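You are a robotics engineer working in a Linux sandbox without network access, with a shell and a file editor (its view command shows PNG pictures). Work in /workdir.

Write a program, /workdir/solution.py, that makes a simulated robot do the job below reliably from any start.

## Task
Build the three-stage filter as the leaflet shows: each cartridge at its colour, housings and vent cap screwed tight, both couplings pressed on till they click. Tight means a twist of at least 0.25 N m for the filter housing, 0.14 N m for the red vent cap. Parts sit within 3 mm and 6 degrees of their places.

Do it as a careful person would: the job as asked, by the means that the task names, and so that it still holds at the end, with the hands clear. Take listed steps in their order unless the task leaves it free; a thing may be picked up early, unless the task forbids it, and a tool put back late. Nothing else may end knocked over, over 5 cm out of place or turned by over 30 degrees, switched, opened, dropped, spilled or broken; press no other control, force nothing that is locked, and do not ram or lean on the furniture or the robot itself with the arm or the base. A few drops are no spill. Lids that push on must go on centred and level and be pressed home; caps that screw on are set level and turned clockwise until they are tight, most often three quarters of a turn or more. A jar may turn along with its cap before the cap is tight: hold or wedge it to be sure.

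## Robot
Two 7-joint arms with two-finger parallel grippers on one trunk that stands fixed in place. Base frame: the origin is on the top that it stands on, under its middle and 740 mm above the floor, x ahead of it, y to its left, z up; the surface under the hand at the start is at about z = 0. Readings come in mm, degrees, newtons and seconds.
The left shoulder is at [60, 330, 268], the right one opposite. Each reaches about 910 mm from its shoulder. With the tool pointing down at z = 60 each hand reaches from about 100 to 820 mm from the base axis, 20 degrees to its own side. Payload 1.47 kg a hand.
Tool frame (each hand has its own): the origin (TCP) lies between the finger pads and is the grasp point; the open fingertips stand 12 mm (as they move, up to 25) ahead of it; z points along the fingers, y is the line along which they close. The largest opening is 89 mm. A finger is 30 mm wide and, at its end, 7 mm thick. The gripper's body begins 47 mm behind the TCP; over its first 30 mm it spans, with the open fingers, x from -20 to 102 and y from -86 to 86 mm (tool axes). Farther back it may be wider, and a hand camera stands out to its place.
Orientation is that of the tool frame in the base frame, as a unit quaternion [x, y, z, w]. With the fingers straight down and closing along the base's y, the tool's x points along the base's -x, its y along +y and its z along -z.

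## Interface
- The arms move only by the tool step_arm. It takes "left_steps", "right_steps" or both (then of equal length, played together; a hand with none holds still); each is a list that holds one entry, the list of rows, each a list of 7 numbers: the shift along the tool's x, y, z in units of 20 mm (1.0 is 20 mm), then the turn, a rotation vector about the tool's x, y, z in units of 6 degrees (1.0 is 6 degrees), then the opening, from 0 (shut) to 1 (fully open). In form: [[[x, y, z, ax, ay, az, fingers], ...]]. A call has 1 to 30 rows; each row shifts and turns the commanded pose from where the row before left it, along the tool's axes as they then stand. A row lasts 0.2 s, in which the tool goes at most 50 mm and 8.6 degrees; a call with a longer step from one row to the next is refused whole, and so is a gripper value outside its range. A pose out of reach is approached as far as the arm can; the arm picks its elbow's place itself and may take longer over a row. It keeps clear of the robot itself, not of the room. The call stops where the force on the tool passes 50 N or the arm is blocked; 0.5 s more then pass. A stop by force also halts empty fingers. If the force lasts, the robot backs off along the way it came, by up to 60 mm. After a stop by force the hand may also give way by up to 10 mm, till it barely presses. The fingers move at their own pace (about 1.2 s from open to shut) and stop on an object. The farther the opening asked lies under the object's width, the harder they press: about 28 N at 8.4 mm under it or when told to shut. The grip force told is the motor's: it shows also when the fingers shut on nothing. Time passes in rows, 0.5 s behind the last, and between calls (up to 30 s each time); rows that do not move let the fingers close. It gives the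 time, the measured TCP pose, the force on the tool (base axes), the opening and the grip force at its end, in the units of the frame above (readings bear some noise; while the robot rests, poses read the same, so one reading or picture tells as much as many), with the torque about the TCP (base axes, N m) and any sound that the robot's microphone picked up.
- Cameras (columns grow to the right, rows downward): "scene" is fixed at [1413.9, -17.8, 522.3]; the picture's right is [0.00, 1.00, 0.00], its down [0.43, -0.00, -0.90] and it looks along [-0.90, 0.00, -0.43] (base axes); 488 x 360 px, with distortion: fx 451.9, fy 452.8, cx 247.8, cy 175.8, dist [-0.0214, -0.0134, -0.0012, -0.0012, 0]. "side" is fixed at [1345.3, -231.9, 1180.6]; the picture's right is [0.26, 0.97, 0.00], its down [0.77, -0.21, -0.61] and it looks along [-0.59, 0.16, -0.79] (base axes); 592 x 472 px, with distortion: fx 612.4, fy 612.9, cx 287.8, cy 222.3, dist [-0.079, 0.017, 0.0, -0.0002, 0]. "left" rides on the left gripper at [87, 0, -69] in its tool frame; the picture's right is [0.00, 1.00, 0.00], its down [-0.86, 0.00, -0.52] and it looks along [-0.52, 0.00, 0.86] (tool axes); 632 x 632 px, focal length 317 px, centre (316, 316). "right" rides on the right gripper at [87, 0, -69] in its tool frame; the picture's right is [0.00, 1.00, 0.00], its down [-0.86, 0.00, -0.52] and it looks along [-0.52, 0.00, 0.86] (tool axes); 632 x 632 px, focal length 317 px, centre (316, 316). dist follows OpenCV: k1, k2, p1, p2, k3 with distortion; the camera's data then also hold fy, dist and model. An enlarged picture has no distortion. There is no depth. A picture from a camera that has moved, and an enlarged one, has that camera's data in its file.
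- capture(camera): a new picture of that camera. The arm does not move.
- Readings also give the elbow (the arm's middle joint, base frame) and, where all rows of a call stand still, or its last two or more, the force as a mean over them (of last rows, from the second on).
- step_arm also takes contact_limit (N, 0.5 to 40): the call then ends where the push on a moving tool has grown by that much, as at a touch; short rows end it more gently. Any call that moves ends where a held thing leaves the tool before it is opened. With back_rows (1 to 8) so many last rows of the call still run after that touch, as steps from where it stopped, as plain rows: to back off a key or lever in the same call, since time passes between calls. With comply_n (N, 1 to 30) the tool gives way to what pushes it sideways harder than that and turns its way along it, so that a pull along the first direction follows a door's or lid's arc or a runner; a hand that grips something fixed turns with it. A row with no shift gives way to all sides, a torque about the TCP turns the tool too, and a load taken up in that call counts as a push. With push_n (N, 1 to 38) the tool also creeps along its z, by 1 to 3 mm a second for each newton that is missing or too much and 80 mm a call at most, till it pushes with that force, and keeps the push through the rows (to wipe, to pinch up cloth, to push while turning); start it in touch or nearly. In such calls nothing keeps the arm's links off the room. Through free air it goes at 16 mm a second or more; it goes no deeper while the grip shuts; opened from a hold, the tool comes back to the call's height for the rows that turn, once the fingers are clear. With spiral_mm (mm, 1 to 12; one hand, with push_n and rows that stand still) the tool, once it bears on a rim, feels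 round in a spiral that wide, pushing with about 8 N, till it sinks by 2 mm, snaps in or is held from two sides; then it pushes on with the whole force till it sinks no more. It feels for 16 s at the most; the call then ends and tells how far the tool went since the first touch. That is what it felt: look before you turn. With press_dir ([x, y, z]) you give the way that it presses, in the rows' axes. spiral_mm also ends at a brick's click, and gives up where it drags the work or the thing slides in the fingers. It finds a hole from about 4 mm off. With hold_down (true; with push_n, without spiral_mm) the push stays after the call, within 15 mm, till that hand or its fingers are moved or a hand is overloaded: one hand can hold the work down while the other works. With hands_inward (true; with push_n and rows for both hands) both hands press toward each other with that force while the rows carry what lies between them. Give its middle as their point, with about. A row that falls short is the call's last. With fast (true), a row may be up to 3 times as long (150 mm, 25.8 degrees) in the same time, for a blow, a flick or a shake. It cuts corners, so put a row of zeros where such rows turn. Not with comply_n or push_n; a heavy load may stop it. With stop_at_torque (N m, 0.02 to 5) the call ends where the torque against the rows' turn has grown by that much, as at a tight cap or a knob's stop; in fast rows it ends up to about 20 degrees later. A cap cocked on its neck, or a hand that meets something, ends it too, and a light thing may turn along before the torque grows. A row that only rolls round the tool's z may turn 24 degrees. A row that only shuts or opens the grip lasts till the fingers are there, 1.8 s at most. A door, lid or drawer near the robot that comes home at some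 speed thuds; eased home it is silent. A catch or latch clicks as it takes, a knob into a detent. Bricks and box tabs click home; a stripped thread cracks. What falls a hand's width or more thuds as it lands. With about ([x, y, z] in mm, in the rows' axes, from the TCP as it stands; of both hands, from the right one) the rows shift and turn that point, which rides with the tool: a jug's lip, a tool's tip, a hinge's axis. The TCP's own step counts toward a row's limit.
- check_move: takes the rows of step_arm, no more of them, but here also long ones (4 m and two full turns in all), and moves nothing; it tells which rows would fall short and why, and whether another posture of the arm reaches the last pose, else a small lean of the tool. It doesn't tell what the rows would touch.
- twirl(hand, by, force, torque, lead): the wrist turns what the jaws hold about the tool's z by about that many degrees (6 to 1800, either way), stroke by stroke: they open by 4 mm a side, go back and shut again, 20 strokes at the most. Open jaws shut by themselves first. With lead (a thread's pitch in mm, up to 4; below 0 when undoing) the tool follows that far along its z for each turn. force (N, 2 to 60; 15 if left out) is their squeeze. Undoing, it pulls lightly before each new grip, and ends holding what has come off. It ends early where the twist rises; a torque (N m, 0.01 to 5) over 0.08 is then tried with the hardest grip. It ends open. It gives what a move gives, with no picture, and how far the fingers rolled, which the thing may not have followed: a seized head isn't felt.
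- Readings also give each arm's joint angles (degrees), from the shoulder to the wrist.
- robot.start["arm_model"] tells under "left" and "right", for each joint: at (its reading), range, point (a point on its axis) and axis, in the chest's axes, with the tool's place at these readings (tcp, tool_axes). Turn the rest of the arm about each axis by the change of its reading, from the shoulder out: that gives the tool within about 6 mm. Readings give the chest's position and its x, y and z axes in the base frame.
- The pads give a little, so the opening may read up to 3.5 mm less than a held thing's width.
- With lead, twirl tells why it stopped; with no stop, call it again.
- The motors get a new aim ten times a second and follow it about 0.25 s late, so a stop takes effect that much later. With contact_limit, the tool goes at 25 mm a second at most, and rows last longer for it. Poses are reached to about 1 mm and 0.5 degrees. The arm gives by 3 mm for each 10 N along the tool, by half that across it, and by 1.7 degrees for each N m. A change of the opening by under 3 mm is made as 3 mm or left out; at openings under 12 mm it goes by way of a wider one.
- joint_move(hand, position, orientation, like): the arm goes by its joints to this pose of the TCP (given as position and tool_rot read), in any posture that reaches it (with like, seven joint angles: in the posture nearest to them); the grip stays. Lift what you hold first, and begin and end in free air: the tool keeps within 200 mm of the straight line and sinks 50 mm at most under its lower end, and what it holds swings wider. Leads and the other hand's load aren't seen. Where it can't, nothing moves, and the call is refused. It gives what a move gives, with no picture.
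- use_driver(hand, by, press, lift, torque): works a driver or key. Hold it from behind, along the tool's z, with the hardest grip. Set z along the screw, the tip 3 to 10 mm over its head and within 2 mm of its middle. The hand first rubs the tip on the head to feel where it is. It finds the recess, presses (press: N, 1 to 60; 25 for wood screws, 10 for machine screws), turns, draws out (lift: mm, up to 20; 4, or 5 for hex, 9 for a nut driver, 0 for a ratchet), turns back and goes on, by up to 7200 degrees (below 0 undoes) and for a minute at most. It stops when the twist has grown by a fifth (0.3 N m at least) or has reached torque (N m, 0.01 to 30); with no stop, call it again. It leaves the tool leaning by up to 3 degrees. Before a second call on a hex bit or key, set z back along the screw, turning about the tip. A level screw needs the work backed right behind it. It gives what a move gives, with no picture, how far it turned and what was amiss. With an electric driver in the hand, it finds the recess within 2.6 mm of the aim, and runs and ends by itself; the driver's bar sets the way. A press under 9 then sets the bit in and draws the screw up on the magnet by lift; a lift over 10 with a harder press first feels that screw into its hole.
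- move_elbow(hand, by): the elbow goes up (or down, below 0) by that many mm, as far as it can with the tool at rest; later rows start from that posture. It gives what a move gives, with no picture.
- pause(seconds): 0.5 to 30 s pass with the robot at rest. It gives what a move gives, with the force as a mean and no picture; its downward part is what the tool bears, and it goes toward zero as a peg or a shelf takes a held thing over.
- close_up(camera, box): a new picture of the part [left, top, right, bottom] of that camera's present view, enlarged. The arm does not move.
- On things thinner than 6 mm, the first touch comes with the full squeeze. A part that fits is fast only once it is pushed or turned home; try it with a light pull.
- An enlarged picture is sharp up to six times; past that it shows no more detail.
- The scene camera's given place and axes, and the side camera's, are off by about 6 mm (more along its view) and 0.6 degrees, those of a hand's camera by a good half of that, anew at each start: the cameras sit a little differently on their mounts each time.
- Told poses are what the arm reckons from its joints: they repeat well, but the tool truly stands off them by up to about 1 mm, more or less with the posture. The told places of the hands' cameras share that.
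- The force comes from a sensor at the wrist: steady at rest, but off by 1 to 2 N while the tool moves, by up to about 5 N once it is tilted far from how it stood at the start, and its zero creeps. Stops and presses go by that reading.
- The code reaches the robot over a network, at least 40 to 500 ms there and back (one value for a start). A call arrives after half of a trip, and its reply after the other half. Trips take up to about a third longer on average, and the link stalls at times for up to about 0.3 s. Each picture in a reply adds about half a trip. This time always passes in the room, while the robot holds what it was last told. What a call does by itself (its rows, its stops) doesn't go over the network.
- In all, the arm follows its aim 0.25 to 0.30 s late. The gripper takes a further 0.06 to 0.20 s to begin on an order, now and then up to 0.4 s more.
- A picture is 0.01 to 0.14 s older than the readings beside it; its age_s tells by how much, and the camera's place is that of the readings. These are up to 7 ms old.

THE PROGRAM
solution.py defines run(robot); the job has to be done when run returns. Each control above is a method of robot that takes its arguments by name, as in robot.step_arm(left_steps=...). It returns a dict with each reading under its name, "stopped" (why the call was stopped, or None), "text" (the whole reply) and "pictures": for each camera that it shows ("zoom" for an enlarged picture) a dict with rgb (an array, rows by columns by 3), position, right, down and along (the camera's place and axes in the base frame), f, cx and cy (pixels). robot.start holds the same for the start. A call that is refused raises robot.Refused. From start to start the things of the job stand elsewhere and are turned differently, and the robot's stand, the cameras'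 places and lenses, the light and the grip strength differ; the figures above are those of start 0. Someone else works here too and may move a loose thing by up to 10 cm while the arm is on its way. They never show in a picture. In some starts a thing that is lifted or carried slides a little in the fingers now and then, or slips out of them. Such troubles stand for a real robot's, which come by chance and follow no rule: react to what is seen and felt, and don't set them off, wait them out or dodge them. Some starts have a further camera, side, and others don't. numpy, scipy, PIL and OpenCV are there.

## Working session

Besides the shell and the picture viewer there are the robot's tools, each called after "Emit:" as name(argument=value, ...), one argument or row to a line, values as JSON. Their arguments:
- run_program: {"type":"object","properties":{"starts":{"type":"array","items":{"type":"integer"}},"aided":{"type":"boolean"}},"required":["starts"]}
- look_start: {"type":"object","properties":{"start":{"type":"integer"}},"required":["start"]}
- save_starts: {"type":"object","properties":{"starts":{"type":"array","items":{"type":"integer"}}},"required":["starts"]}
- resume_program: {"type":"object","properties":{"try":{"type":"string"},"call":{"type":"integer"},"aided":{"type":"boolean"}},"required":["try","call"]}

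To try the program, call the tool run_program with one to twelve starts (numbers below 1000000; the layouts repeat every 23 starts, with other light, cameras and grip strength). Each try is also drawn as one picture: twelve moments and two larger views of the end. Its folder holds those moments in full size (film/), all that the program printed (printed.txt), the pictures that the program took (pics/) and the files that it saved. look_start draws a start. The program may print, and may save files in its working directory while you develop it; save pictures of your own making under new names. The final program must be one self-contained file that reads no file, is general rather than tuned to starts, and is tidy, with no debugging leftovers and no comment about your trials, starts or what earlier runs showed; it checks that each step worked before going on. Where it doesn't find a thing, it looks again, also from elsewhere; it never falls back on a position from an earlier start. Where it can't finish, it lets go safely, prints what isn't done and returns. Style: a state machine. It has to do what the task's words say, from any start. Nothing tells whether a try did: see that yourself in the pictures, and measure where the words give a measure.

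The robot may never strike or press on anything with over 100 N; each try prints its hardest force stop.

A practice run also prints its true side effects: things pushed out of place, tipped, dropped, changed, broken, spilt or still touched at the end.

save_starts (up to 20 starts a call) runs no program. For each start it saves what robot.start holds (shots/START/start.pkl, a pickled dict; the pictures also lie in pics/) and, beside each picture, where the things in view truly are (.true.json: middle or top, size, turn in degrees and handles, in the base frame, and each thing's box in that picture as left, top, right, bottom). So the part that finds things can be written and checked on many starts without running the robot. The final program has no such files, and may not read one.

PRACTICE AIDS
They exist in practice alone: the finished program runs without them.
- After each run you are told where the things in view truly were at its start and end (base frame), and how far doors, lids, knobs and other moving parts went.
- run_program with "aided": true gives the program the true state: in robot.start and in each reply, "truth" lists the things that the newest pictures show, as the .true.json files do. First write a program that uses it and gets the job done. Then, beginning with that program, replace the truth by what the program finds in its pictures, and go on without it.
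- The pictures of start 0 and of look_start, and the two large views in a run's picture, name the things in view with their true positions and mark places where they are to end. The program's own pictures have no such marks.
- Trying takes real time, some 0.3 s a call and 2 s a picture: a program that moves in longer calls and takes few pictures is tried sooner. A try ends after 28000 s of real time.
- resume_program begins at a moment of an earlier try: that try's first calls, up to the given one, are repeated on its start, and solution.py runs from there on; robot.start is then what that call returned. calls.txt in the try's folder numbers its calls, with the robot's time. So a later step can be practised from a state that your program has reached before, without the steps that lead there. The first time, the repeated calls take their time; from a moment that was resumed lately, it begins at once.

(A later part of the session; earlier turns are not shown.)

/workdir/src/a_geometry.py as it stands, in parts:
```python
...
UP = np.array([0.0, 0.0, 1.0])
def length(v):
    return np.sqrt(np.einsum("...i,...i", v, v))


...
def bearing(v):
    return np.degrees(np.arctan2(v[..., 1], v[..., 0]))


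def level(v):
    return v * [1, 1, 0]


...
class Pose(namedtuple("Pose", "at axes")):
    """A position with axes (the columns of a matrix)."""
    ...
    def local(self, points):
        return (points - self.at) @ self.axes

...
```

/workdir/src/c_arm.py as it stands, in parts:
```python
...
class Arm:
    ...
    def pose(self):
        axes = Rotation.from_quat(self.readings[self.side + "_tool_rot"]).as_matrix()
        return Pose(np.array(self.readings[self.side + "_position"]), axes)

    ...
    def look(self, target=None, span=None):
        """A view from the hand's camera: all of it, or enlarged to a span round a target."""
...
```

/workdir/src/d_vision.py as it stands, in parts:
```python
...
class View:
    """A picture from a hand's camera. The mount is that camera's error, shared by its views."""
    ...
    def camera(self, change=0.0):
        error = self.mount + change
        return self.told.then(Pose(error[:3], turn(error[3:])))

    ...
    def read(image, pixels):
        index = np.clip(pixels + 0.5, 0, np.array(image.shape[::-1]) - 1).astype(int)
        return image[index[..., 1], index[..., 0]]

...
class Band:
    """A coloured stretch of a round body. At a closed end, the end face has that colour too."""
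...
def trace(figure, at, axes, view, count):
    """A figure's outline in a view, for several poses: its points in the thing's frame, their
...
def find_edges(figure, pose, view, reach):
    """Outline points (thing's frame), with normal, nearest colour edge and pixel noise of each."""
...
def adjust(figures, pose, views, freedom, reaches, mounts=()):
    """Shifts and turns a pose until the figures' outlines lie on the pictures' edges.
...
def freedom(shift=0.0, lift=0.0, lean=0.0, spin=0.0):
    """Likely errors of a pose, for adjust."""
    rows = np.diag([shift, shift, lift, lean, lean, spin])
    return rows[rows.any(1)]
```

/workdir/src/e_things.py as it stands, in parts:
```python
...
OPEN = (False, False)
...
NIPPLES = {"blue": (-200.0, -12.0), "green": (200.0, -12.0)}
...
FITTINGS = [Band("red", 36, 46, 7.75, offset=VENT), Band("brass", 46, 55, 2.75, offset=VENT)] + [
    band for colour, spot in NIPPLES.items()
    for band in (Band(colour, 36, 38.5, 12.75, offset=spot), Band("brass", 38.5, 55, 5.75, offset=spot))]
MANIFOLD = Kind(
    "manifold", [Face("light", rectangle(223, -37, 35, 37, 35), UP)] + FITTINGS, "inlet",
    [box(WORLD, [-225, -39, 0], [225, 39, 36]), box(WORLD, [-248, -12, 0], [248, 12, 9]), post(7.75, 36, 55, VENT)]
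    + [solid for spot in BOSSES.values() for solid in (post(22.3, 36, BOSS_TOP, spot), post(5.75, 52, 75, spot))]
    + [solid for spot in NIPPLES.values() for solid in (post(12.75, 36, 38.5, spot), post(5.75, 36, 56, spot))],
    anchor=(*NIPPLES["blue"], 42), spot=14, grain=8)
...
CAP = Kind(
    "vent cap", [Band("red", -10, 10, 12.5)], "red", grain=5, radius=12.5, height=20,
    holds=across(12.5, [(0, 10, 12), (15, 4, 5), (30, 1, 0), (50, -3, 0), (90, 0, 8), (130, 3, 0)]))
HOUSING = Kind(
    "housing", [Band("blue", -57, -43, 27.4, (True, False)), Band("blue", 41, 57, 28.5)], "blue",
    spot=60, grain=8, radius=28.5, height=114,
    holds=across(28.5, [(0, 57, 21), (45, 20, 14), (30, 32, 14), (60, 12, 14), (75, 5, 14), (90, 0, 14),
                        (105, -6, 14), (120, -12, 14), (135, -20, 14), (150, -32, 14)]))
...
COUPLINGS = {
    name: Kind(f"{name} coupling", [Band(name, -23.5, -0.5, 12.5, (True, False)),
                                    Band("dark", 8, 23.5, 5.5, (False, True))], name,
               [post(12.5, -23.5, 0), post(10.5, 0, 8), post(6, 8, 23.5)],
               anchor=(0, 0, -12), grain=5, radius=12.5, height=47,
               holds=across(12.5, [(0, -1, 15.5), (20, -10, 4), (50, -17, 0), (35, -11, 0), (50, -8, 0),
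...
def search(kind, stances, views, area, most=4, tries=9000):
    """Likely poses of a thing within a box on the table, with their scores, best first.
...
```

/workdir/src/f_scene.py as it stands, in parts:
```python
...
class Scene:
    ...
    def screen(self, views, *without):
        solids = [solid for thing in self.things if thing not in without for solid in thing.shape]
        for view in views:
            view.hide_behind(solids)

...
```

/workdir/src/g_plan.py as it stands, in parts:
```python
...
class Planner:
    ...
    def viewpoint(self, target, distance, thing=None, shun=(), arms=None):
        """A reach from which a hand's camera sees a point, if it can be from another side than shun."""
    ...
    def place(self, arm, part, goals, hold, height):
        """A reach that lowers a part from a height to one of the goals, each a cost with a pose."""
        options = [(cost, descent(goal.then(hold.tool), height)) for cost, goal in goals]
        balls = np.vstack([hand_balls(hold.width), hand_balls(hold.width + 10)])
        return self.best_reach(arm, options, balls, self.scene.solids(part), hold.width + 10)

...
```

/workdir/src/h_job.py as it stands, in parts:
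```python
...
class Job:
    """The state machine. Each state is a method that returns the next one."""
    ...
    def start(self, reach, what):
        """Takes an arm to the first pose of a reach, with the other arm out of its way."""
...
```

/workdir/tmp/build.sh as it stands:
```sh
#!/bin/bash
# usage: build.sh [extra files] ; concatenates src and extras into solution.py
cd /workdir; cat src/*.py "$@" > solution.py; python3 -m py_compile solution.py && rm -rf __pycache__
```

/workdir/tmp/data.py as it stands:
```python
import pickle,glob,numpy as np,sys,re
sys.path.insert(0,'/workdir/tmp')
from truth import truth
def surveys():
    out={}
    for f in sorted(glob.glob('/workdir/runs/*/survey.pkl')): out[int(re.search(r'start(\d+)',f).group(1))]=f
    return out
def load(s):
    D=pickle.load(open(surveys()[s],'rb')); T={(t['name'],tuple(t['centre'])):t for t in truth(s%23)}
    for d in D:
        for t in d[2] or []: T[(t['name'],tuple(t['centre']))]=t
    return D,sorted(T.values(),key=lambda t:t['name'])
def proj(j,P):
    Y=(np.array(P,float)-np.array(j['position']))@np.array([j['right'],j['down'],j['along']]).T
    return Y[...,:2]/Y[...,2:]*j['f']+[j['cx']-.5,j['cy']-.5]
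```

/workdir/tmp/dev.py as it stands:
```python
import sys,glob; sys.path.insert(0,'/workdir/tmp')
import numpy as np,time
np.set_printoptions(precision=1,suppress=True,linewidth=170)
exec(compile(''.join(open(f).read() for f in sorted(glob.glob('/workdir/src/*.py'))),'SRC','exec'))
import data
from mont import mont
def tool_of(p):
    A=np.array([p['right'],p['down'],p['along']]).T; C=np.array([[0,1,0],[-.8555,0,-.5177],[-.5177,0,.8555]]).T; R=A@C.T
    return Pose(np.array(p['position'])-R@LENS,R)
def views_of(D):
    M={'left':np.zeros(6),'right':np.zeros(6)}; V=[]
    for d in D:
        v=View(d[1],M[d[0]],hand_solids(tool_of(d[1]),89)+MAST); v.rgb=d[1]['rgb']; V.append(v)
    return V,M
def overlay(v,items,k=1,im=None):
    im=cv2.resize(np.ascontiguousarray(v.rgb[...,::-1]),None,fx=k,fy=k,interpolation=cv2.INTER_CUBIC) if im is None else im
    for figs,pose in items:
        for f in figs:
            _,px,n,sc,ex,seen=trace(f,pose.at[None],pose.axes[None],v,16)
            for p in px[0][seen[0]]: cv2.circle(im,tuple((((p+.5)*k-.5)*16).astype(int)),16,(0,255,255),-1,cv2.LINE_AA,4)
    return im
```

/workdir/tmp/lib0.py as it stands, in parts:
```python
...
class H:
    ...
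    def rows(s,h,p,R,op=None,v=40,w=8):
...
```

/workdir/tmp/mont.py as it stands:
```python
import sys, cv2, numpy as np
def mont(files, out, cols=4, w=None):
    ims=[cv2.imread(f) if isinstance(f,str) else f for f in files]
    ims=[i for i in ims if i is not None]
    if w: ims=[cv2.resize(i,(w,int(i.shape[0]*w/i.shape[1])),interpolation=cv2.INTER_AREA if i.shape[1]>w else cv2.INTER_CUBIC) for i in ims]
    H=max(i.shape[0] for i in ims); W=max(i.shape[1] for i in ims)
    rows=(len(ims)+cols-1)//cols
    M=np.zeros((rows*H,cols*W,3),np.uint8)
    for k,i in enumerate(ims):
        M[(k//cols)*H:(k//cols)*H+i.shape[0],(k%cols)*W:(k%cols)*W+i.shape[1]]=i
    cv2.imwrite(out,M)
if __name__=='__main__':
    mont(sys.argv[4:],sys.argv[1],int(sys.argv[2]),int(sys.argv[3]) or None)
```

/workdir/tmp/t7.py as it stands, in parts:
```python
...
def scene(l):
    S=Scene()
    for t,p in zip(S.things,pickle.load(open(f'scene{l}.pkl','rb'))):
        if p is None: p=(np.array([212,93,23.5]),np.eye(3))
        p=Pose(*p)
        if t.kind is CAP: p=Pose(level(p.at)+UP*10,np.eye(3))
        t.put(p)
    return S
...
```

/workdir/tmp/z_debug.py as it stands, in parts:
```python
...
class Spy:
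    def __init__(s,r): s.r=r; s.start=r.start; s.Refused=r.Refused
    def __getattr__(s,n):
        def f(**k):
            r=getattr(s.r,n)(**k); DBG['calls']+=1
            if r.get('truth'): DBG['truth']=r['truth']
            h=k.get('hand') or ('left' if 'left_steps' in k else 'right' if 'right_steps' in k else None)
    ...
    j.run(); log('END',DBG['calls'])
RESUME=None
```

View /workdir/tmp/o.png

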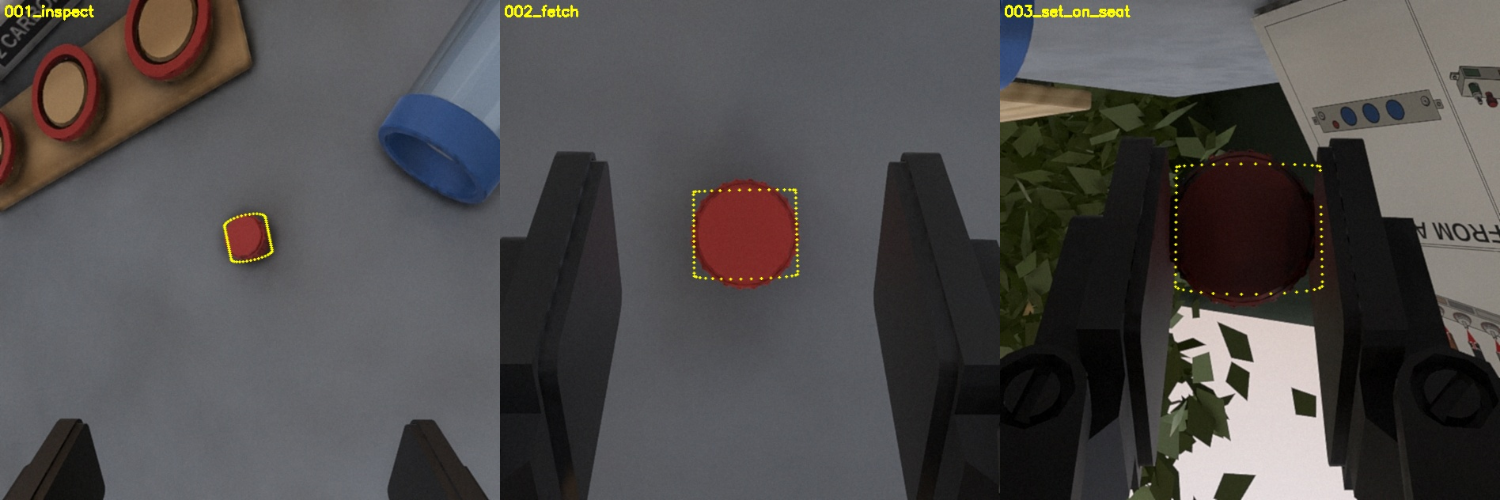

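```bash
cd /workdir && cat > tmp/t_collect.py <<'E'

def collect(s):
    out=[]
    seen=set()
    for part in s.scene.parts+[s.scene.board]:
        if part.kind in seen: continue
        seen.add(part.kind); s.part=part
        target=part.pose.at; views=[]
        for k in range(3 if part.kind in (CAP,HOUSING,*COUPLINGS.values()) else 2):
            reach=s.planner.viewpoint(target,200,part,[v.told.at for v in views])
            if not reach: break
            arm=s.start(reach,'look')
            views.append(arm.look(target,min(part.kind.height+70,300) if part.kind.height else 300))
            v=views[-1]; s.scene.screen([v],part)
            out.append((part.kind.name,tuple(part.pose),v.picture,v.mount.copy(),v.depths,v.truth))
    pickle.dump(out,open('close.pkl','wb'))
    return None
collect.__name__='collect'
Job.choose=collect
E
python3 - <<'E'
import pickle
print(len(open('/workdir/runs/032_start23/state_66.pkl','rb').read()))
E
cat > tmp/res.sh <<'E'
#!/bin/bash
# usage: res.sh state.pkl [extras]; builds the debug program that resumes from that state
f=$1; shift
python3 -c "print('RESUME=%r'%open('$f','rb').read().hex())" > /workdir/tmp/z_resume.py
/workdir/tmp/build.sh tmp/z_debug.py tmp/z_resume.py "$@"
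E
chmod +x tmp/res.sh; sed -n 60,70p runs/032_start23/calls.txt; tmp/res.sh runs/032_start23/state_66.pkl tmp/t_collect.py
```

```text
2794
60 102.3 s joint_move
61 103.5 s pause
62 103.8 s close_up
63 105.8 s joint_move
64 107.6 s joint_move
65 108.8 s pause
66 109.0 s close_up
67 114.3 s joint_move
68 115.9 s joint_move
69 118.2 s joint_move
70 120.2 s joint_move
```

Emit:
resume_program(
  try="032_start23",
  call=66,
  aided=true,
)

```text
start 23: the program crashed; ended at 109 s after 0 calls; force stops 0; side effects: none; picture: runs/033_start23/film.png
truly, at the start (base frame, mm): red seal ring middle [430.0, -57.0, 21.0], turned -6.0 degrees; white sediment cartridge middle [168.0, -73.0, 42.0], turned 154.0 degrees; red seal ring middle [515.0, -66.0, 21.0], turned -6.0 degrees; black carbon cartridge middle [345.0, -19.0, 42.0], turned 165.0 degrees; red seal ring middle [599.0, -75.0, 21.0], turned -6.0 degrees; orange ceramic cartridge middle [247.0, -98.0, 42.0], turned -162.0 degrees; filter housing middle [857.0, 59.0, 29.0], turned -76.0 degrees; filter housing middle [871.0, -83.0, 29.0], turned -77.0 degrees; filter housing middle [745.0, -193.0, 29.0], turned 42.0 degrees; blue hose coupling middle [197.0, 36.0, 13.0], turned 46.0 degrees; green hose coupling middle [188.0, 241.0, 13.0], turned -109.0 degrees; red vent cap middle [600.0, -209.0, 10.0], turned -119.0 degrees; filter leaflet middle [615.0, 300.0, 133.0], turned 12.0 degrees; seal board middle [515.0, -66.0, 11.0], turned -6.0 degrees
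truly, at the end (base frame, mm): red seal ring middle [430.0, -57.0, 21.0], turned -6.0 degrees; white sediment cartridge middle [168.0, -73.0, 42.0], turned 154.0 degrees; red seal ring middle [515.0, -66.0, 21.0], turned -6.0 degrees; black carbon cartridge middle [345.0, -19.0, 42.0], turned 165.0 degrees; red seal ring middle [599.0, -75.0, 21.0], turned -6.0 degrees; orange ceramic cartridge middle [247.0, -98.0, 42.0], turned -162.0 degrees; filter housing middle [857.0, 59.0, 29.0], turned -76.0 degrees; filter housing middle [871.0, -83.0, 29.0], turned -77.0 degrees; filter housing middle [745.0, -193.0, 29.0], turned 42.0 degrees; blue hose coupling middle [197.0, 36.0, 13.0], turned 46.0 degrees; green hose coupling middle [188.0, 241.0, 13.0], turned -109.0 degrees; red vent cap middle [600.0, -209.0, 10.0], turned -119.0 degrees; seal board middle [515.0, -66.0, 11.0], turned -6.0 degrees; filter leaflet middle [615.0, 300.0, 133.0], turned 12.0 degrees
Traceback (most recent call last):
  File "solution.py", line 1756, in run
    j=Job(Spy(robot)); DBG['job']=j
  File "solution.py", line 1305, in __init__
    self.arms = [Arm(robot, side, readings) for side in ("left", "right")]
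                 ~~~^^^^^^^^^^^^^^^^^^^^^^^
  File "solution.py", line 370, in __init__
    first = View(readings["pictures"][side], np.zeros(6), [])
                 ~~~~~~~~~~~~~~~~~~~~^^^^^^
KeyError: 'left'
```

```bash
cd /workdir && python3 - <<'E'
s=open('tmp/z_debug.py').read()
s=s.replace("""    def __init__(s,r): s.r=r; s.start=r.start; s.Refused=r.Refused
""","""    def __init__(s,r):
        s.r=r; s.start=dict(r.start); s.Refused=r.Refused
        if RESUME:
            P={c:r.capture(camera=c)['pictures'][c] for c in('left','right')}; s.start['pictures']=P; DBG['calls']=2+RESUME_CALL
""")
s=s.replace("RESUME=None","RESUME=None; RESUME_CALL=0")
open('tmp/z_debug.py','w').write(s)
E
cat > tmp/res.sh <<'E'
#!/bin/bash
# usage: res.sh state.pkl [extras]; builds the debug program that resumes from that state
f=$1; shift
python3 -c "import re;print('RESUME=%r; RESUME_CALL=%s'%(open('$f','rb').read().hex(),re.search(r'state_(\d+)','$f').group(1)))" > /workdir/tmp/z_resume.py
/workdir/tmp/build.sh tmp/z_debug.py tmp/z_resume.py "$@"
E
tmp/res.sh runs/032_start23/state_66.pkl tmp/t_collect.py
```

```text
(no output)
```

Emit:
resume_program(
  try="032_start23",
  call=66,
  aided=true,
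)

```text
start 23: the program ran to its end; ended at 278 s after 109 calls; force stops 0; side effects: none; picture: runs/034_start23/film.png
truly, at the start (base frame, mm): red seal ring middle [430.0, -57.0, 21.0], turned -6.0 degrees; white sediment cartridge middle [168.0, -73.0, 42.0], turned 154.0 degrees; red seal ring middle [515.0, -66.0, 21.0], turned -6.0 degrees; black carbon cartridge middle [345.0, -19.0, 42.0], turned 165.0 degrees; red seal ring middle [599.0, -75.0, 21.0], turned -6.0 degrees; orange ceramic cartridge middle [247.0, -98.0, 42.0], turned -162.0 degrees; filter housing middle [857.0, 59.0, 29.0], turned -76.0 degrees; filter housing middle [871.0, -83.0, 29.0], turned -77.0 degrees; filter housing middle [745.0, -193.0, 29.0], turned 42.0 degrees; blue hose coupling middle [197.0, 36.0, 13.0], turned 46.0 degrees; green hose coupling middle [188.0, 241.0, 13.0], turned -109.0 degrees; red vent cap middle [600.0, -209.0, 10.0], turned -119.0 degrees; filter leaflet middle [615.0, 300.0, 133.0], turned 12.0 degrees; seal board middle [515.0, -66.0, 11.0], turned -6.0 degrees
truly, at the end (base frame, mm): red seal ring middle [430.0, -57.0, 21.0], turned -6.0 degrees; white sediment cartridge middle [168.0, -73.0, 42.0], turned 154.0 degrees; red seal ring middle [515.0, -66.0, 21.0], turned -6.0 degrees; black carbon cartridge middle [345.0, -19.0, 42.0], turned 165.0 degrees; red seal ring middle [599.0, -75.0, 21.0], turned -6.0 degrees; orange ceramic cartridge middle [247.0, -98.0, 42.0], turned -162.0 degrees; filter housing middle [857.0, 59.0, 29.0], turned -76.0 degrees; filter housing middle [871.0, -83.0, 29.0], turned -77.0 degrees; filter housing middle [734.0, -106.0, 29.0], turned -70.0 degrees; blue hose coupling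 middle [197.0, 36.0, 13.0], turned 46.0 degrees; green hose coupling middle [188.0, 241.0, 13.0], turned -109.0 degrees; red vent cap middle [600.0, -209.0, 10.0], turned -119.0 degrees; seal board middle [515.0, -66.0, 11.0], turned -6.0 degrees; filter leaflet middle [615.0, 300.0, 133.0], turned 12.0 degrees
```

```bash
cd /workdir/tmp && cat > t11.py <<'E'
from dev import *
import pickle
D=pickle.load(open('../runs/034_start23/close.pkl','rb'))
ims=[]
for n,p,pic,m,dep,tr in D:
    print(n,pic['rgb'].shape,pic['f'])
    ims.append(np.ascontiguousarray(pic['rgb'][...,::-1]))
mont(ims,'o.png',6,330)
E
python3 t11.py
```

```text
seal ring (632, 632, 3) 1630.4
seal ring (632, 632, 3) 1617.2
housing (632, 632, 3) 661.8
housing (632, 632, 3) 659.7
housing (632, 632, 3) 659.7
orange cartridge (632, 632, 3) 789.5
orange cartridge (632, 632, 3) 789.5
black cartridge (632, 632, 3) 792.6
black cartridge (632, 632, 3) 789.5
white cartridge (632, 632, 3) 789.5
white cartridge (632, 632, 3) 792.6
vent cap (632, 632, 3) 1355.0
vent cap (632, 632, 3) 1355.0
vent cap (632, 632, 3) 1355.0
blue coupling (632, 632, 3) 1039.1
blue coupling (632, 632, 3) 1044.5
blue coupling (632, 632, 3) 1044.5
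green coupling (632, 632, 3) 1039.1
green coupling (632, 632, 3) 1044.5
green coupling (632, 632, 3) 1044.5
seal board (632, 632, 3) 407.6
seal board (632, 632, 3) 405.9
```

View /workdir/tmp/o.png

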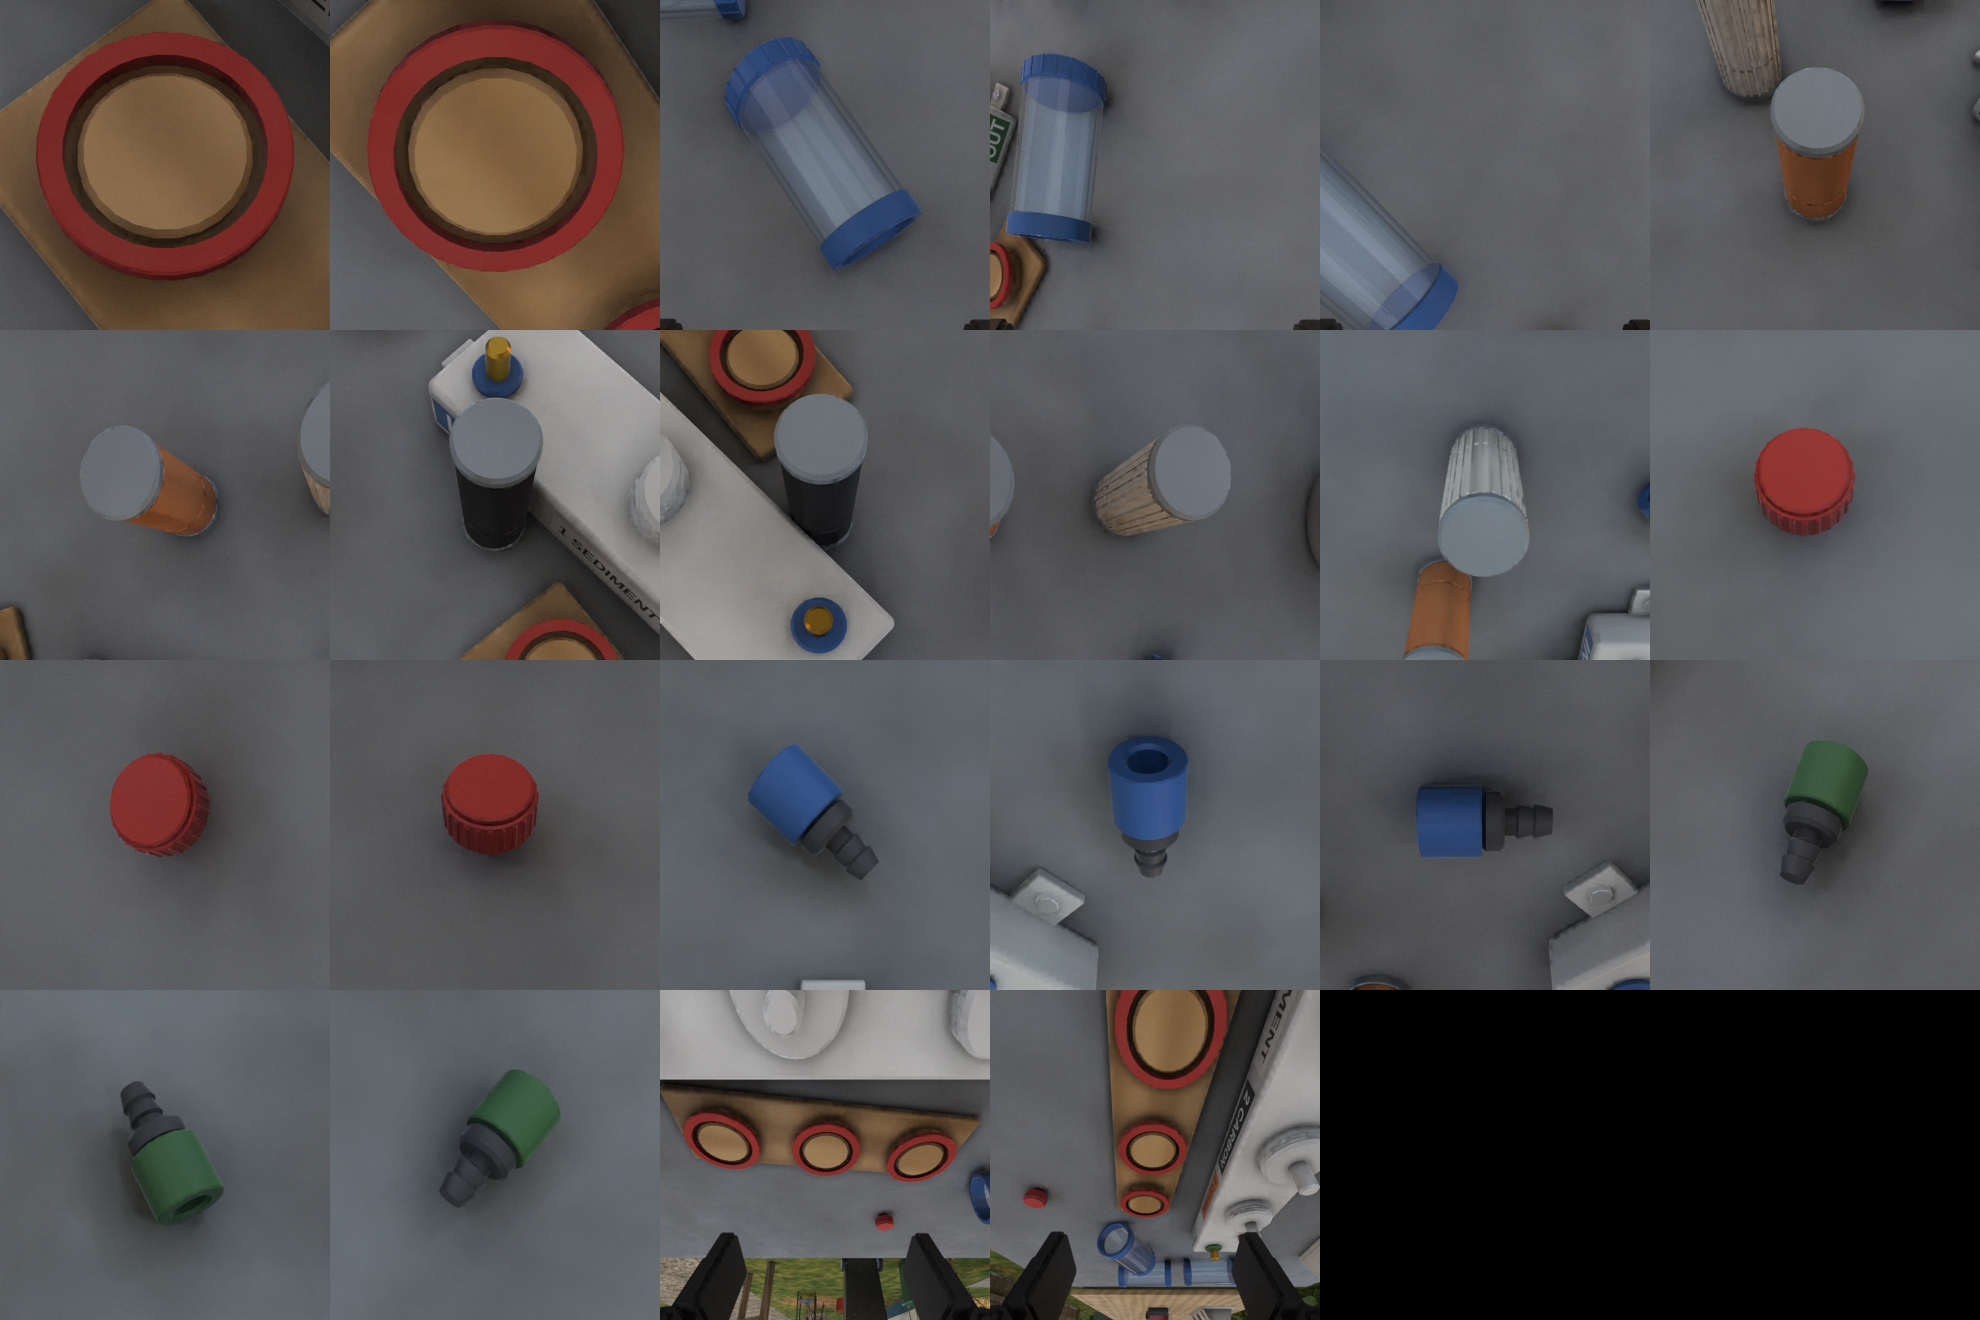

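```bash
cd /workdir/tmp && cat > t12.py <<'E'
from dev import *
import pickle
D=pickle.load(open('../runs/034_start23/close.pkl','rb'))
def mk(d):
    n,p,pic,m,dep,tr=d; v=View(pic,m,[]); v.depths=dep; v.rgb=pic['rgb']; return v
def fit(make,x0,pose,views,fr,reaches=(4,2,1.2,0.8,0.8),prior=3.0):
    x=np.array(x0,float)
    for r in reaches:
        pose=adjust(make(x),pose,views,fr,[r])
        # edges fixed, refit params by numeric normal equations
        for it in range(2):
            F=make(x); rows=[];rhs=[]
            for v in views:
                for i,f in enumerate(F):
                    loc,px,nr,sc,ex,seen=(a[0] for a in trace(f,pose.at[None],pose.axes[None],v,16))
                    l2,n2,e2,no,tol=find_edges(f,pose,v,r)
                    if not len(l2): continue
                    idx=np.array([np.argmin(length(loc-l)) for l in l2])
                    miss=((e2-px[idx])*n2).sum(1)/sc[idx]
                    J=[]
                    for k in range(len(x)):
                        y=x.copy(); y[k]+=.1
                        p2=trace(make(y)[i],pose.at[None],pose.axes[None],v,16)[1][0]
                        J.append(((p2-px)[idx]*n2).sum(1)/sc[idx]/.1 if p2.shape==px.shape else 0*miss)
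                    w=1/np.sqrt(1+(miss/(r/4))**2)*np.sqrt(ex[idx])
                    rows.append(np.array(J).T*w[:,None]); rhs.append(miss*w)
            A=np.vstack(rows+[np.eye(len(x))/prior]); b=np.concatenate(rhs+[np.zeros(len(x))])
            x=x+np.linalg.lstsq(A,b,rcond=None)[0]
    return x,pose
if __name__=='__main__':
    ims=[]
    def go(name,make,x0,pose=None,sel=slice(None),fr=freedom(shift=3,spin=5)):
        ds=[d for d in D if d[0]==name][sel]; V=[mk(d) for d in ds]; pose=pose or Pose(*ds[0][1])
        x,p=fit(make,x0,pose,V,fr); print(name,np.round(x,2).tolist(),p.at,[t['centre'] for t in ds[0][5] if all(w in t['name'] for w in name.split())][:3])
        for v in V: ims.append(overlay(v,[(make(x),p)])[116:516,116:516] if name not in('housing','seal ring') else overlay(v,[(make(x),p)]))
    go('vent cap',lambda x:[Band('red',x[0],x[1],x[2],(True,False)),Band('red',x[3]-.5,x[3],x[4],(False,True))][:1] if 0 else [Band('red',x[0],x[1],x[2])],[-5,9,12.5],Pose(np.array([599,-210,10.]),np.eye(3)))
    for c in('blue','green'):
        go(c+' coupling',lambda x:[Band(c,-23.5,x[0],x[1],(True,False)),Band('dark',x[2],x[3],x[4],(False,True))],[-.5,12.5,8,23.5,5.5])
    for n,c in(('orange','orange'),('black','dark'),('white','cream')):
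        go(n+' cartridge',lambda x:[Band(c,x[0],x[1],x[2],OPEN),Band('light',x[3]-1,x[3],x[4],faces=1)],[-38,38,17,42,17.5])
    go('housing',lambda x:[Band('blue',-57,x[0],x[1],(True,False)),Band('blue',x[2],x[3],x[4])],[-43,27.4,41,57,28.5],sel=slice(0,1))
    go('seal ring',lambda x:[Band('red',x[0],x[1],x[2])],[-2.5,2.5,29])
    mont(ims,'o.png',6,330)
E
OMP_NUM_THREADS=1 python3 t12.py
```

```text
vent cap [-1.31, 9.3, 12.61] [ 598.7 -209.7   10. ] [[600.0, -209.0, 10.0]]
blue coupling [-0.81, 12.11, 7.71, 22.87, 5.18] [194.1  37.3  12.5] [[197.0, 36.0, 13.0]]
green coupling [-1.58, 12.48, 7.71, 23.4, 5.38] [187.  240.3  12.5] [[188.0, 241.0, 13.0]]
orange cartridge [-33.73, 37.38, 16.79, 42.73, 17.3] [245.5 -98.8  42. ] [[247.0, -98.0, 42.0]]
black cartridge [-32.96, 37.88, 16.77, 42.3, 17.79] [344.1 -19.7  42. ] [[345.0, -19.0, 42.0]]
white cartridge [-33.93, 39.1, 17.8, 41.59, 17.41] [166.6 -74.6  42. ] [[168.0, -73.0, 42.0]]
housing [-43.14, 28.6, 45.97, 56.08, 29.15] [ 743.9 -194.7   28.5] [[857.0, 59.0, 29.0], [871.0, -83.0, 29.0], [745.0, -193.0, 29.0]]
seal ring [-0.61, 3.16, 29.21] [428.7 -57.4  20.5] [[430.0, -57.0, 21.0], [515.0, -66.0, 21.0], [599.0, -75.0, 21.0]]
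```

View /workdir/tmp/o.png

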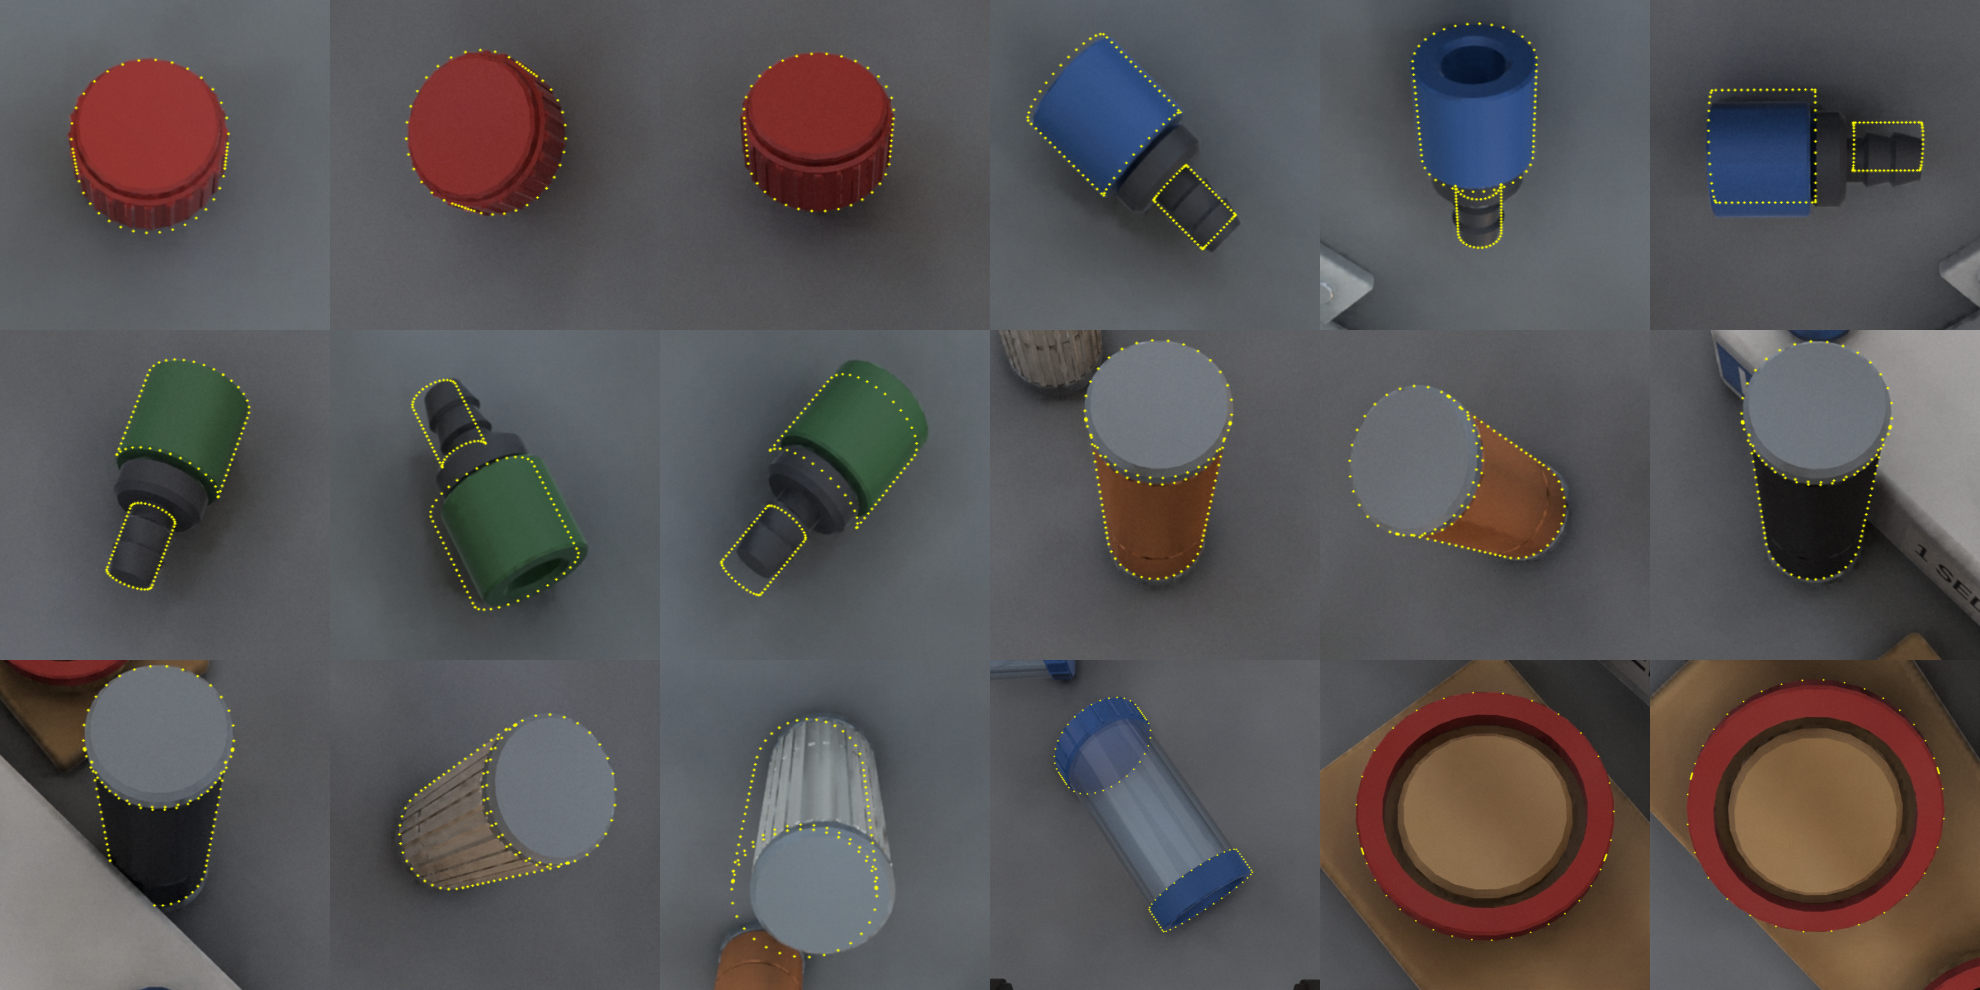

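```bash
cd /workdir/tmp && cat > t13.py <<'E'
from dev import *
import pickle
C=pickle.load(open('../runs/032_start23/calib.pkl','rb'))
S=pickle.load(open('../runs/032_start23/state_66.pkl','rb'))
M=[m.copy() for m in S['mounts']]
V=[]
for pic,k,dep in C:
    v=View(pic,M[k],[]); v.depths=dep; v.rgb=pic['rgb']; v.k=k; V.append(v)
p=Pose(*S['things'][0][0])
ims=[overlay(v,[(MANIFOLD.figures,p)]) for v in V[8:]]
for v in V: print(v.k,v.told.at,v.told.axes[:,2],v.told.axes[:,0])
mont(ims,'o.png',4,480)
E
OMP_NUM_THREADS=1 python3 t13.py
```

```text
0 [299.8 191.1 591.2] [-0.6 -0.  -0.8] [ 0. -1.  0.]
0 [469.7 231.1 590.7] [-0.3 -0.  -0.9] [ 0.  -1.   0.1]
0 [639.8 230.9 541. ] [ 0.  -0.1 -1. ] [-0.  -1.   0.1]
0 [420.2 500.3 560.7] [-0.3 -0.1 -1. ] [ 0.  -1.   0.1]
1 [ 298.6 -190.4  591.4] [-0.6  0.  -0.8] [-0. -1. -0.]
1 [ 469.  -230.8  591. ] [-0.3  0.1 -0.9] [-0.  -1.  -0.1]
1 [ 638.3 -231.1  541.2] [ 0.   0.1 -1. ] [ 0.  -1.  -0.1]
1 [ 418.8 -501.   561.3] [-0.3  0.1 -1. ] [ 0.  -1.  -0.1]
0 [363.   92.3 227.3] [-0.4 -0.  -0.9] [-0.9 -0.3  0.4]
0 [243.2 -27.7 227. ] [ 0.   0.4 -0.9] [-0.3 -0.9 -0.4]
0 [619.5  32.8 227.7] [ 0.3  0.3 -0.9] [-0.8 -0.4 -0.4]
0 [763.1  92.9 226.8] [-0.4 -0.  -0.9] [-0.9 -0.3  0.4]
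1 [362.9 -30.  227.7] [-0.1  0.1 -1. ] [ 0.7  0.7 -0. ]
1 [243.1  88.7 227.8] [ 0.5 -0.5 -0.8] [0.7 0.7 0. ]
1 [618.   30.4 227.5] [ 0.3 -0.3 -0.9] [ 0.8 -0.4  0.4]
1 [762.1 -29.6 228.1] [-0.4  0.  -0.9] [ 0.9 -0.3 -0.4]
```

View /workdir/tmp/o.png

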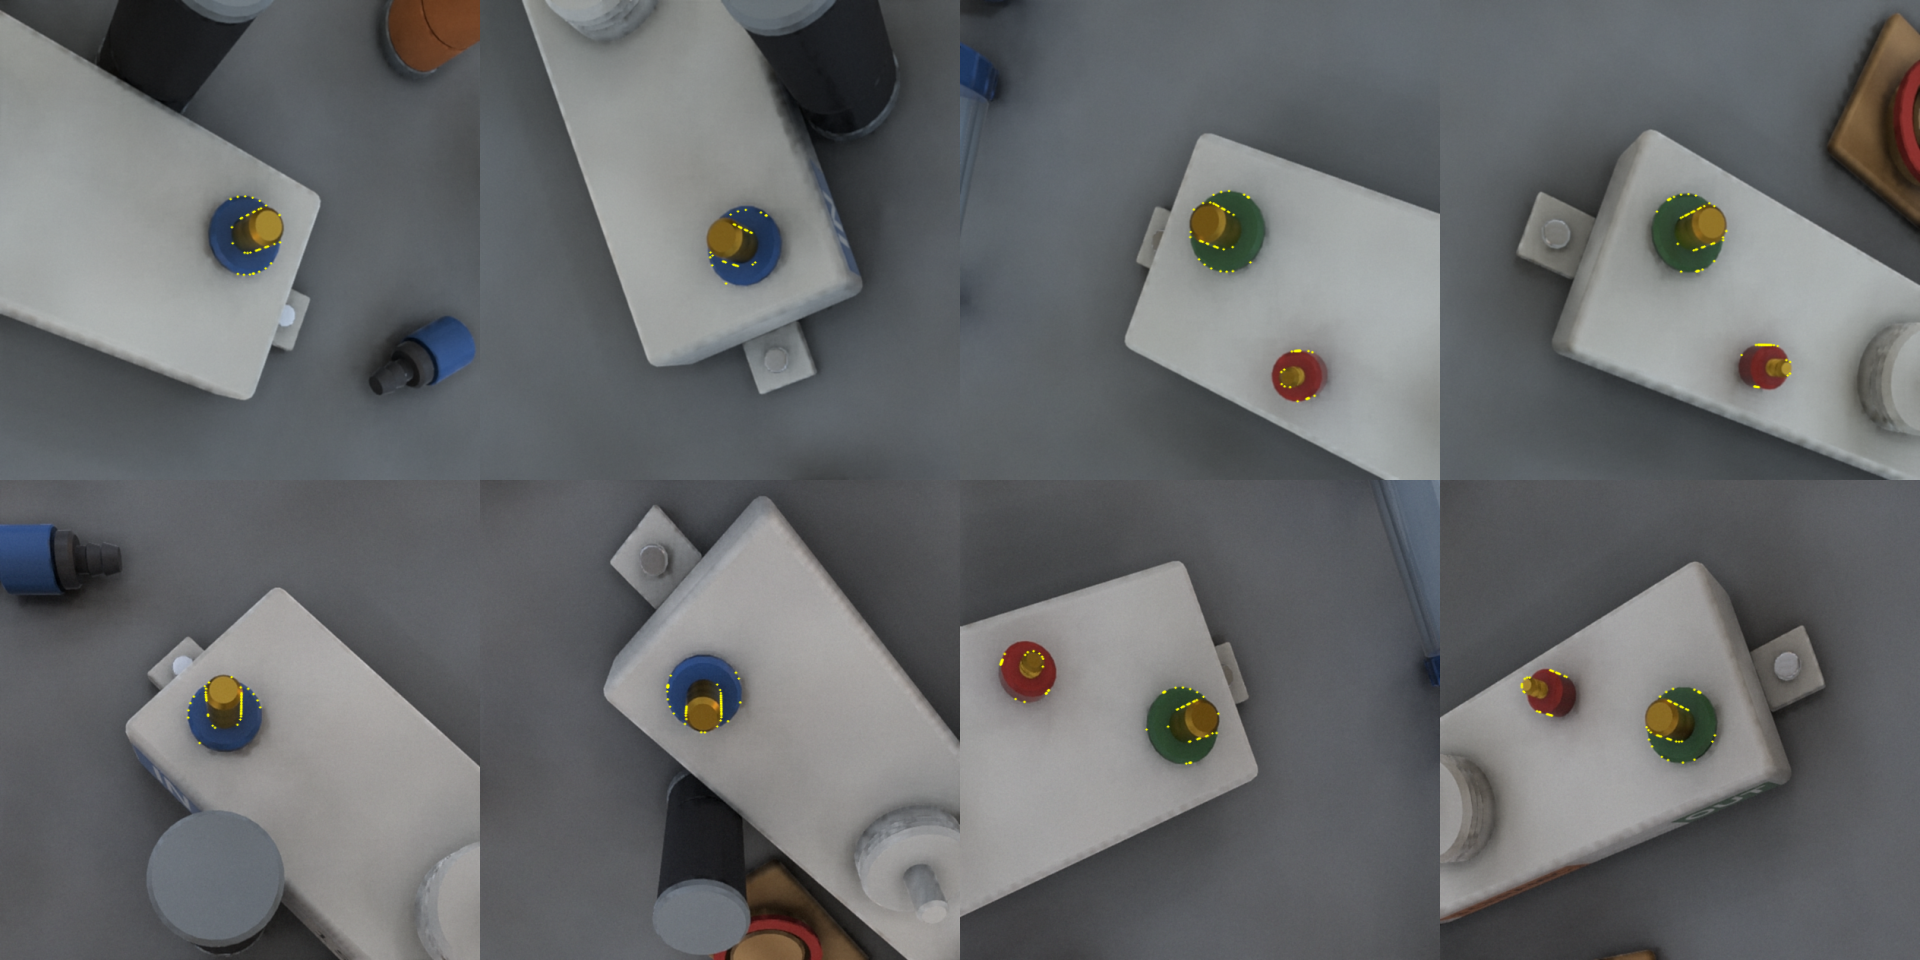

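```bash
cd /workdir/tmp && cat > t14.py <<'E'
from t12 import *
C=pickle.load(open('../runs/032_start23/calib.pkl','rb'))
S=pickle.load(open('../runs/032_start23/state_66.pkl','rb'))
M=[m.copy() for m in S['mounts']]
V=[]
for pic,k,dep in C:
    v=View(pic,M[k],[]); v.k=k; V.append(v)
groups=[['man',FITTINGS,Pose(*S['things'][0][0]),V[8:]]]
figs={'vent cap':[Band('red',-1.3,9.3,12.6)],'seal ring':[Band('red',-.6,3.1,29.2)]}
for c in('blue','green'): figs[c+' coupling']=[Band(c,-23.5,-1.2,12.4,(True,False))]
for n,c in(('orange','orange'),('black','dark'),('white','cream')): figs[n+' cartridge']=[Band('light',41,42,17.4,faces=1)]
for n in figs:
    vs=[]
    for d in D:
        if d[0]==n:
            k=int(np.allclose(d[3],S['mounts'][1])); v=View(d[2],M[k],[]); v.k=k; vs.append(v); p=Pose(*d[1])
    if n=='vent cap': p=Pose(level(p.at)+10*UP,np.eye(3))
    groups.append([n,figs[n],p,vs])
# per-view independent level position of each thing
def each():
    out=[]
    for g in groups:
        g[2]=adjust(g[1],g[2],g[3],freedom(shift=3,spin=3 if 'coup' in g[0] else 0.01),[5,3,2])
        for v in g[3]:
            p=adjust(g[1],g[2],[v],freedom(shift=10),[5,3,2,1]); out.append((g,v,p))
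    return out
for it in range(3):
    O=each()
    def res(x):
        r=[]
        for g in groups:
            P=[]
            for gg,v,p in O:
                if gg is g:
                    a=p.at+UP*(42 if g[0]=='man' or 'cart' in g[0] else 0)
                    if g[0]=='man': a=p.place([*min(NIPPLES.values(),key=lambda s:length(p.place([*s,0])-v.told.at)),42])
                    c0=v.camera(); c1=v.camera(x[6*v.k:6*v.k+6]); ray=c1.axes@c0.local(a); q=c1.at+ray*(a[2]-c1.at[2])/ray[2]
                    P.append((p.at+q-a)[:2])
            r.append((np.array(P)-np.mean(P,0)))
        return r
    x=least_squares(lambda x:np.r_[np.concatenate(res(x)).ravel()/.5,(x+np.concatenate(M))/np.tile([3,3,3,.4,.4,.4],2)],np.zeros(12)).x
    if it in(0,2):
        print('iter',it,np.round(M,2).tolist())
        for g,r in zip(groups,res(0*x)): print(g[0],g[2].at,[(v.k,int(bearing(v.told.axes[:,0])),np.round(e,1).tolist()) for v,e in zip(g[3],r)])
    M[0]+=x[:6]; M[1]+=x[6:]
E
OMP_NUM_THREADS=1 python3 t14.py
```

```text
iter 0 [[2.26, -2.29, 4.25, -0.46, -0.22, 0.11], [-0.8, 3.85, -2.88, -0.27, 0.32, -0.04]]
man [498.9  39.1   0. ] [(0, -158, [-0.3, -0.2]), (0, -111, [1.4, 0.4]), (0, -155, [-0.1, -0.1]), (0, -158, [-0.2, -0.1]), (1, 45, [-0.5, 0.4]), (1, 45, [-0.1, -0.2]), (1, -23, [-0.1, -0.1]), (1, -21, [-0.1, -0.1])]
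vent cap [ 598.8 -209.7   10. ] [(0, -135, [0.3, 0.0]), (1, -21, [-0.1, -0.1]), (1, -44, [-0.2, 0.1])]
seal ring [428.7 -57.4  20.5] [(1, 44, [-0.0, -0.0]), (1, 44, [0.0, 0.0])]
blue coupling [194.2  37.6  12.5] [(0, 89, [-0.4, 1.7]), (0, 134, [-0.7, 0.8]), (1, 45, [1.1, -2.5])]
green coupling [186.9 240.5  12.5] [(1, 0, [0.4, -1.2]), (0, 135, [-1.7, -0.0]), (0, 21, [1.3, 1.2])]
orange cartridge [245.2 -98.7  42. ] [(1, 45, [-0.2, 0.4]), (1, 158, [0.2, -0.4])]
black cartridge [343.8 -19.6  42. ] [(1, 45, [-0.1, 0.1]), (1, -134, [0.1, -0.1])]
white cartridge [165.1 -73.6  42. ] [(1, 156, [0.5, -2.2]), (0, 90, [-0.5, 2.2])]
iter 2 [[-1.52, 1.14, -0.52, -0.11, 0.43, 0.4], [-0.87, 3.73, 2.9, 0.36, 0.32, 0.14]]
man [499.6  40.1   0. ] [(0, -158, [0.3, 0.2]), (0, -111, [0.5, 0.6]), (0, -155, [0.1, 0.3]), (0, -158, [0.4, 0.4]), (1, 45, [-1.8, 0.5]), (1, 45, [-0.6, -1.0]), (1, -23, [0.7, -0.6]), (1, -21, [0.4, -0.4])]
vent cap [ 599.2 -208.9   10. ] [(0, -135, [0.1, 0.7]), (1, -21, [0.1, -0.8]), (1, -44, [-0.2, 0.1])]
seal ring [428.9 -56.4  20.5] [(1, 44, [-0.8, 0.4]), (1, 44, [0.8, -0.4])]
blue coupling [195.4  36.4  12.5] [(0, 89, [-0.9, 0.5]), (0, 134, [-0.1, 0.4]), (1, 45, [1.0, -0.9])]
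green coupling [186.5 241.   12.5] [(1, 0, [-0.4, -1.5]), (0, 135, [0.0, 0.8]), (0, 21, [0.4, 0.7])]
orange cartridge [245.1 -98.4  42. ] [(1, 45, [0.3, 0.1]), (1, 158, [-0.3, -0.1])]
black cartridge [343.8 -19.5  42. ] [(1, 45, [-0.1, 0.3]), (1, -134, [0.1, -0.3])]
white cartridge [167.  -72.6  42. ] [(1, 156, [-1.3, -1.2]), (0, 90, [1.3, 1.2])]
```

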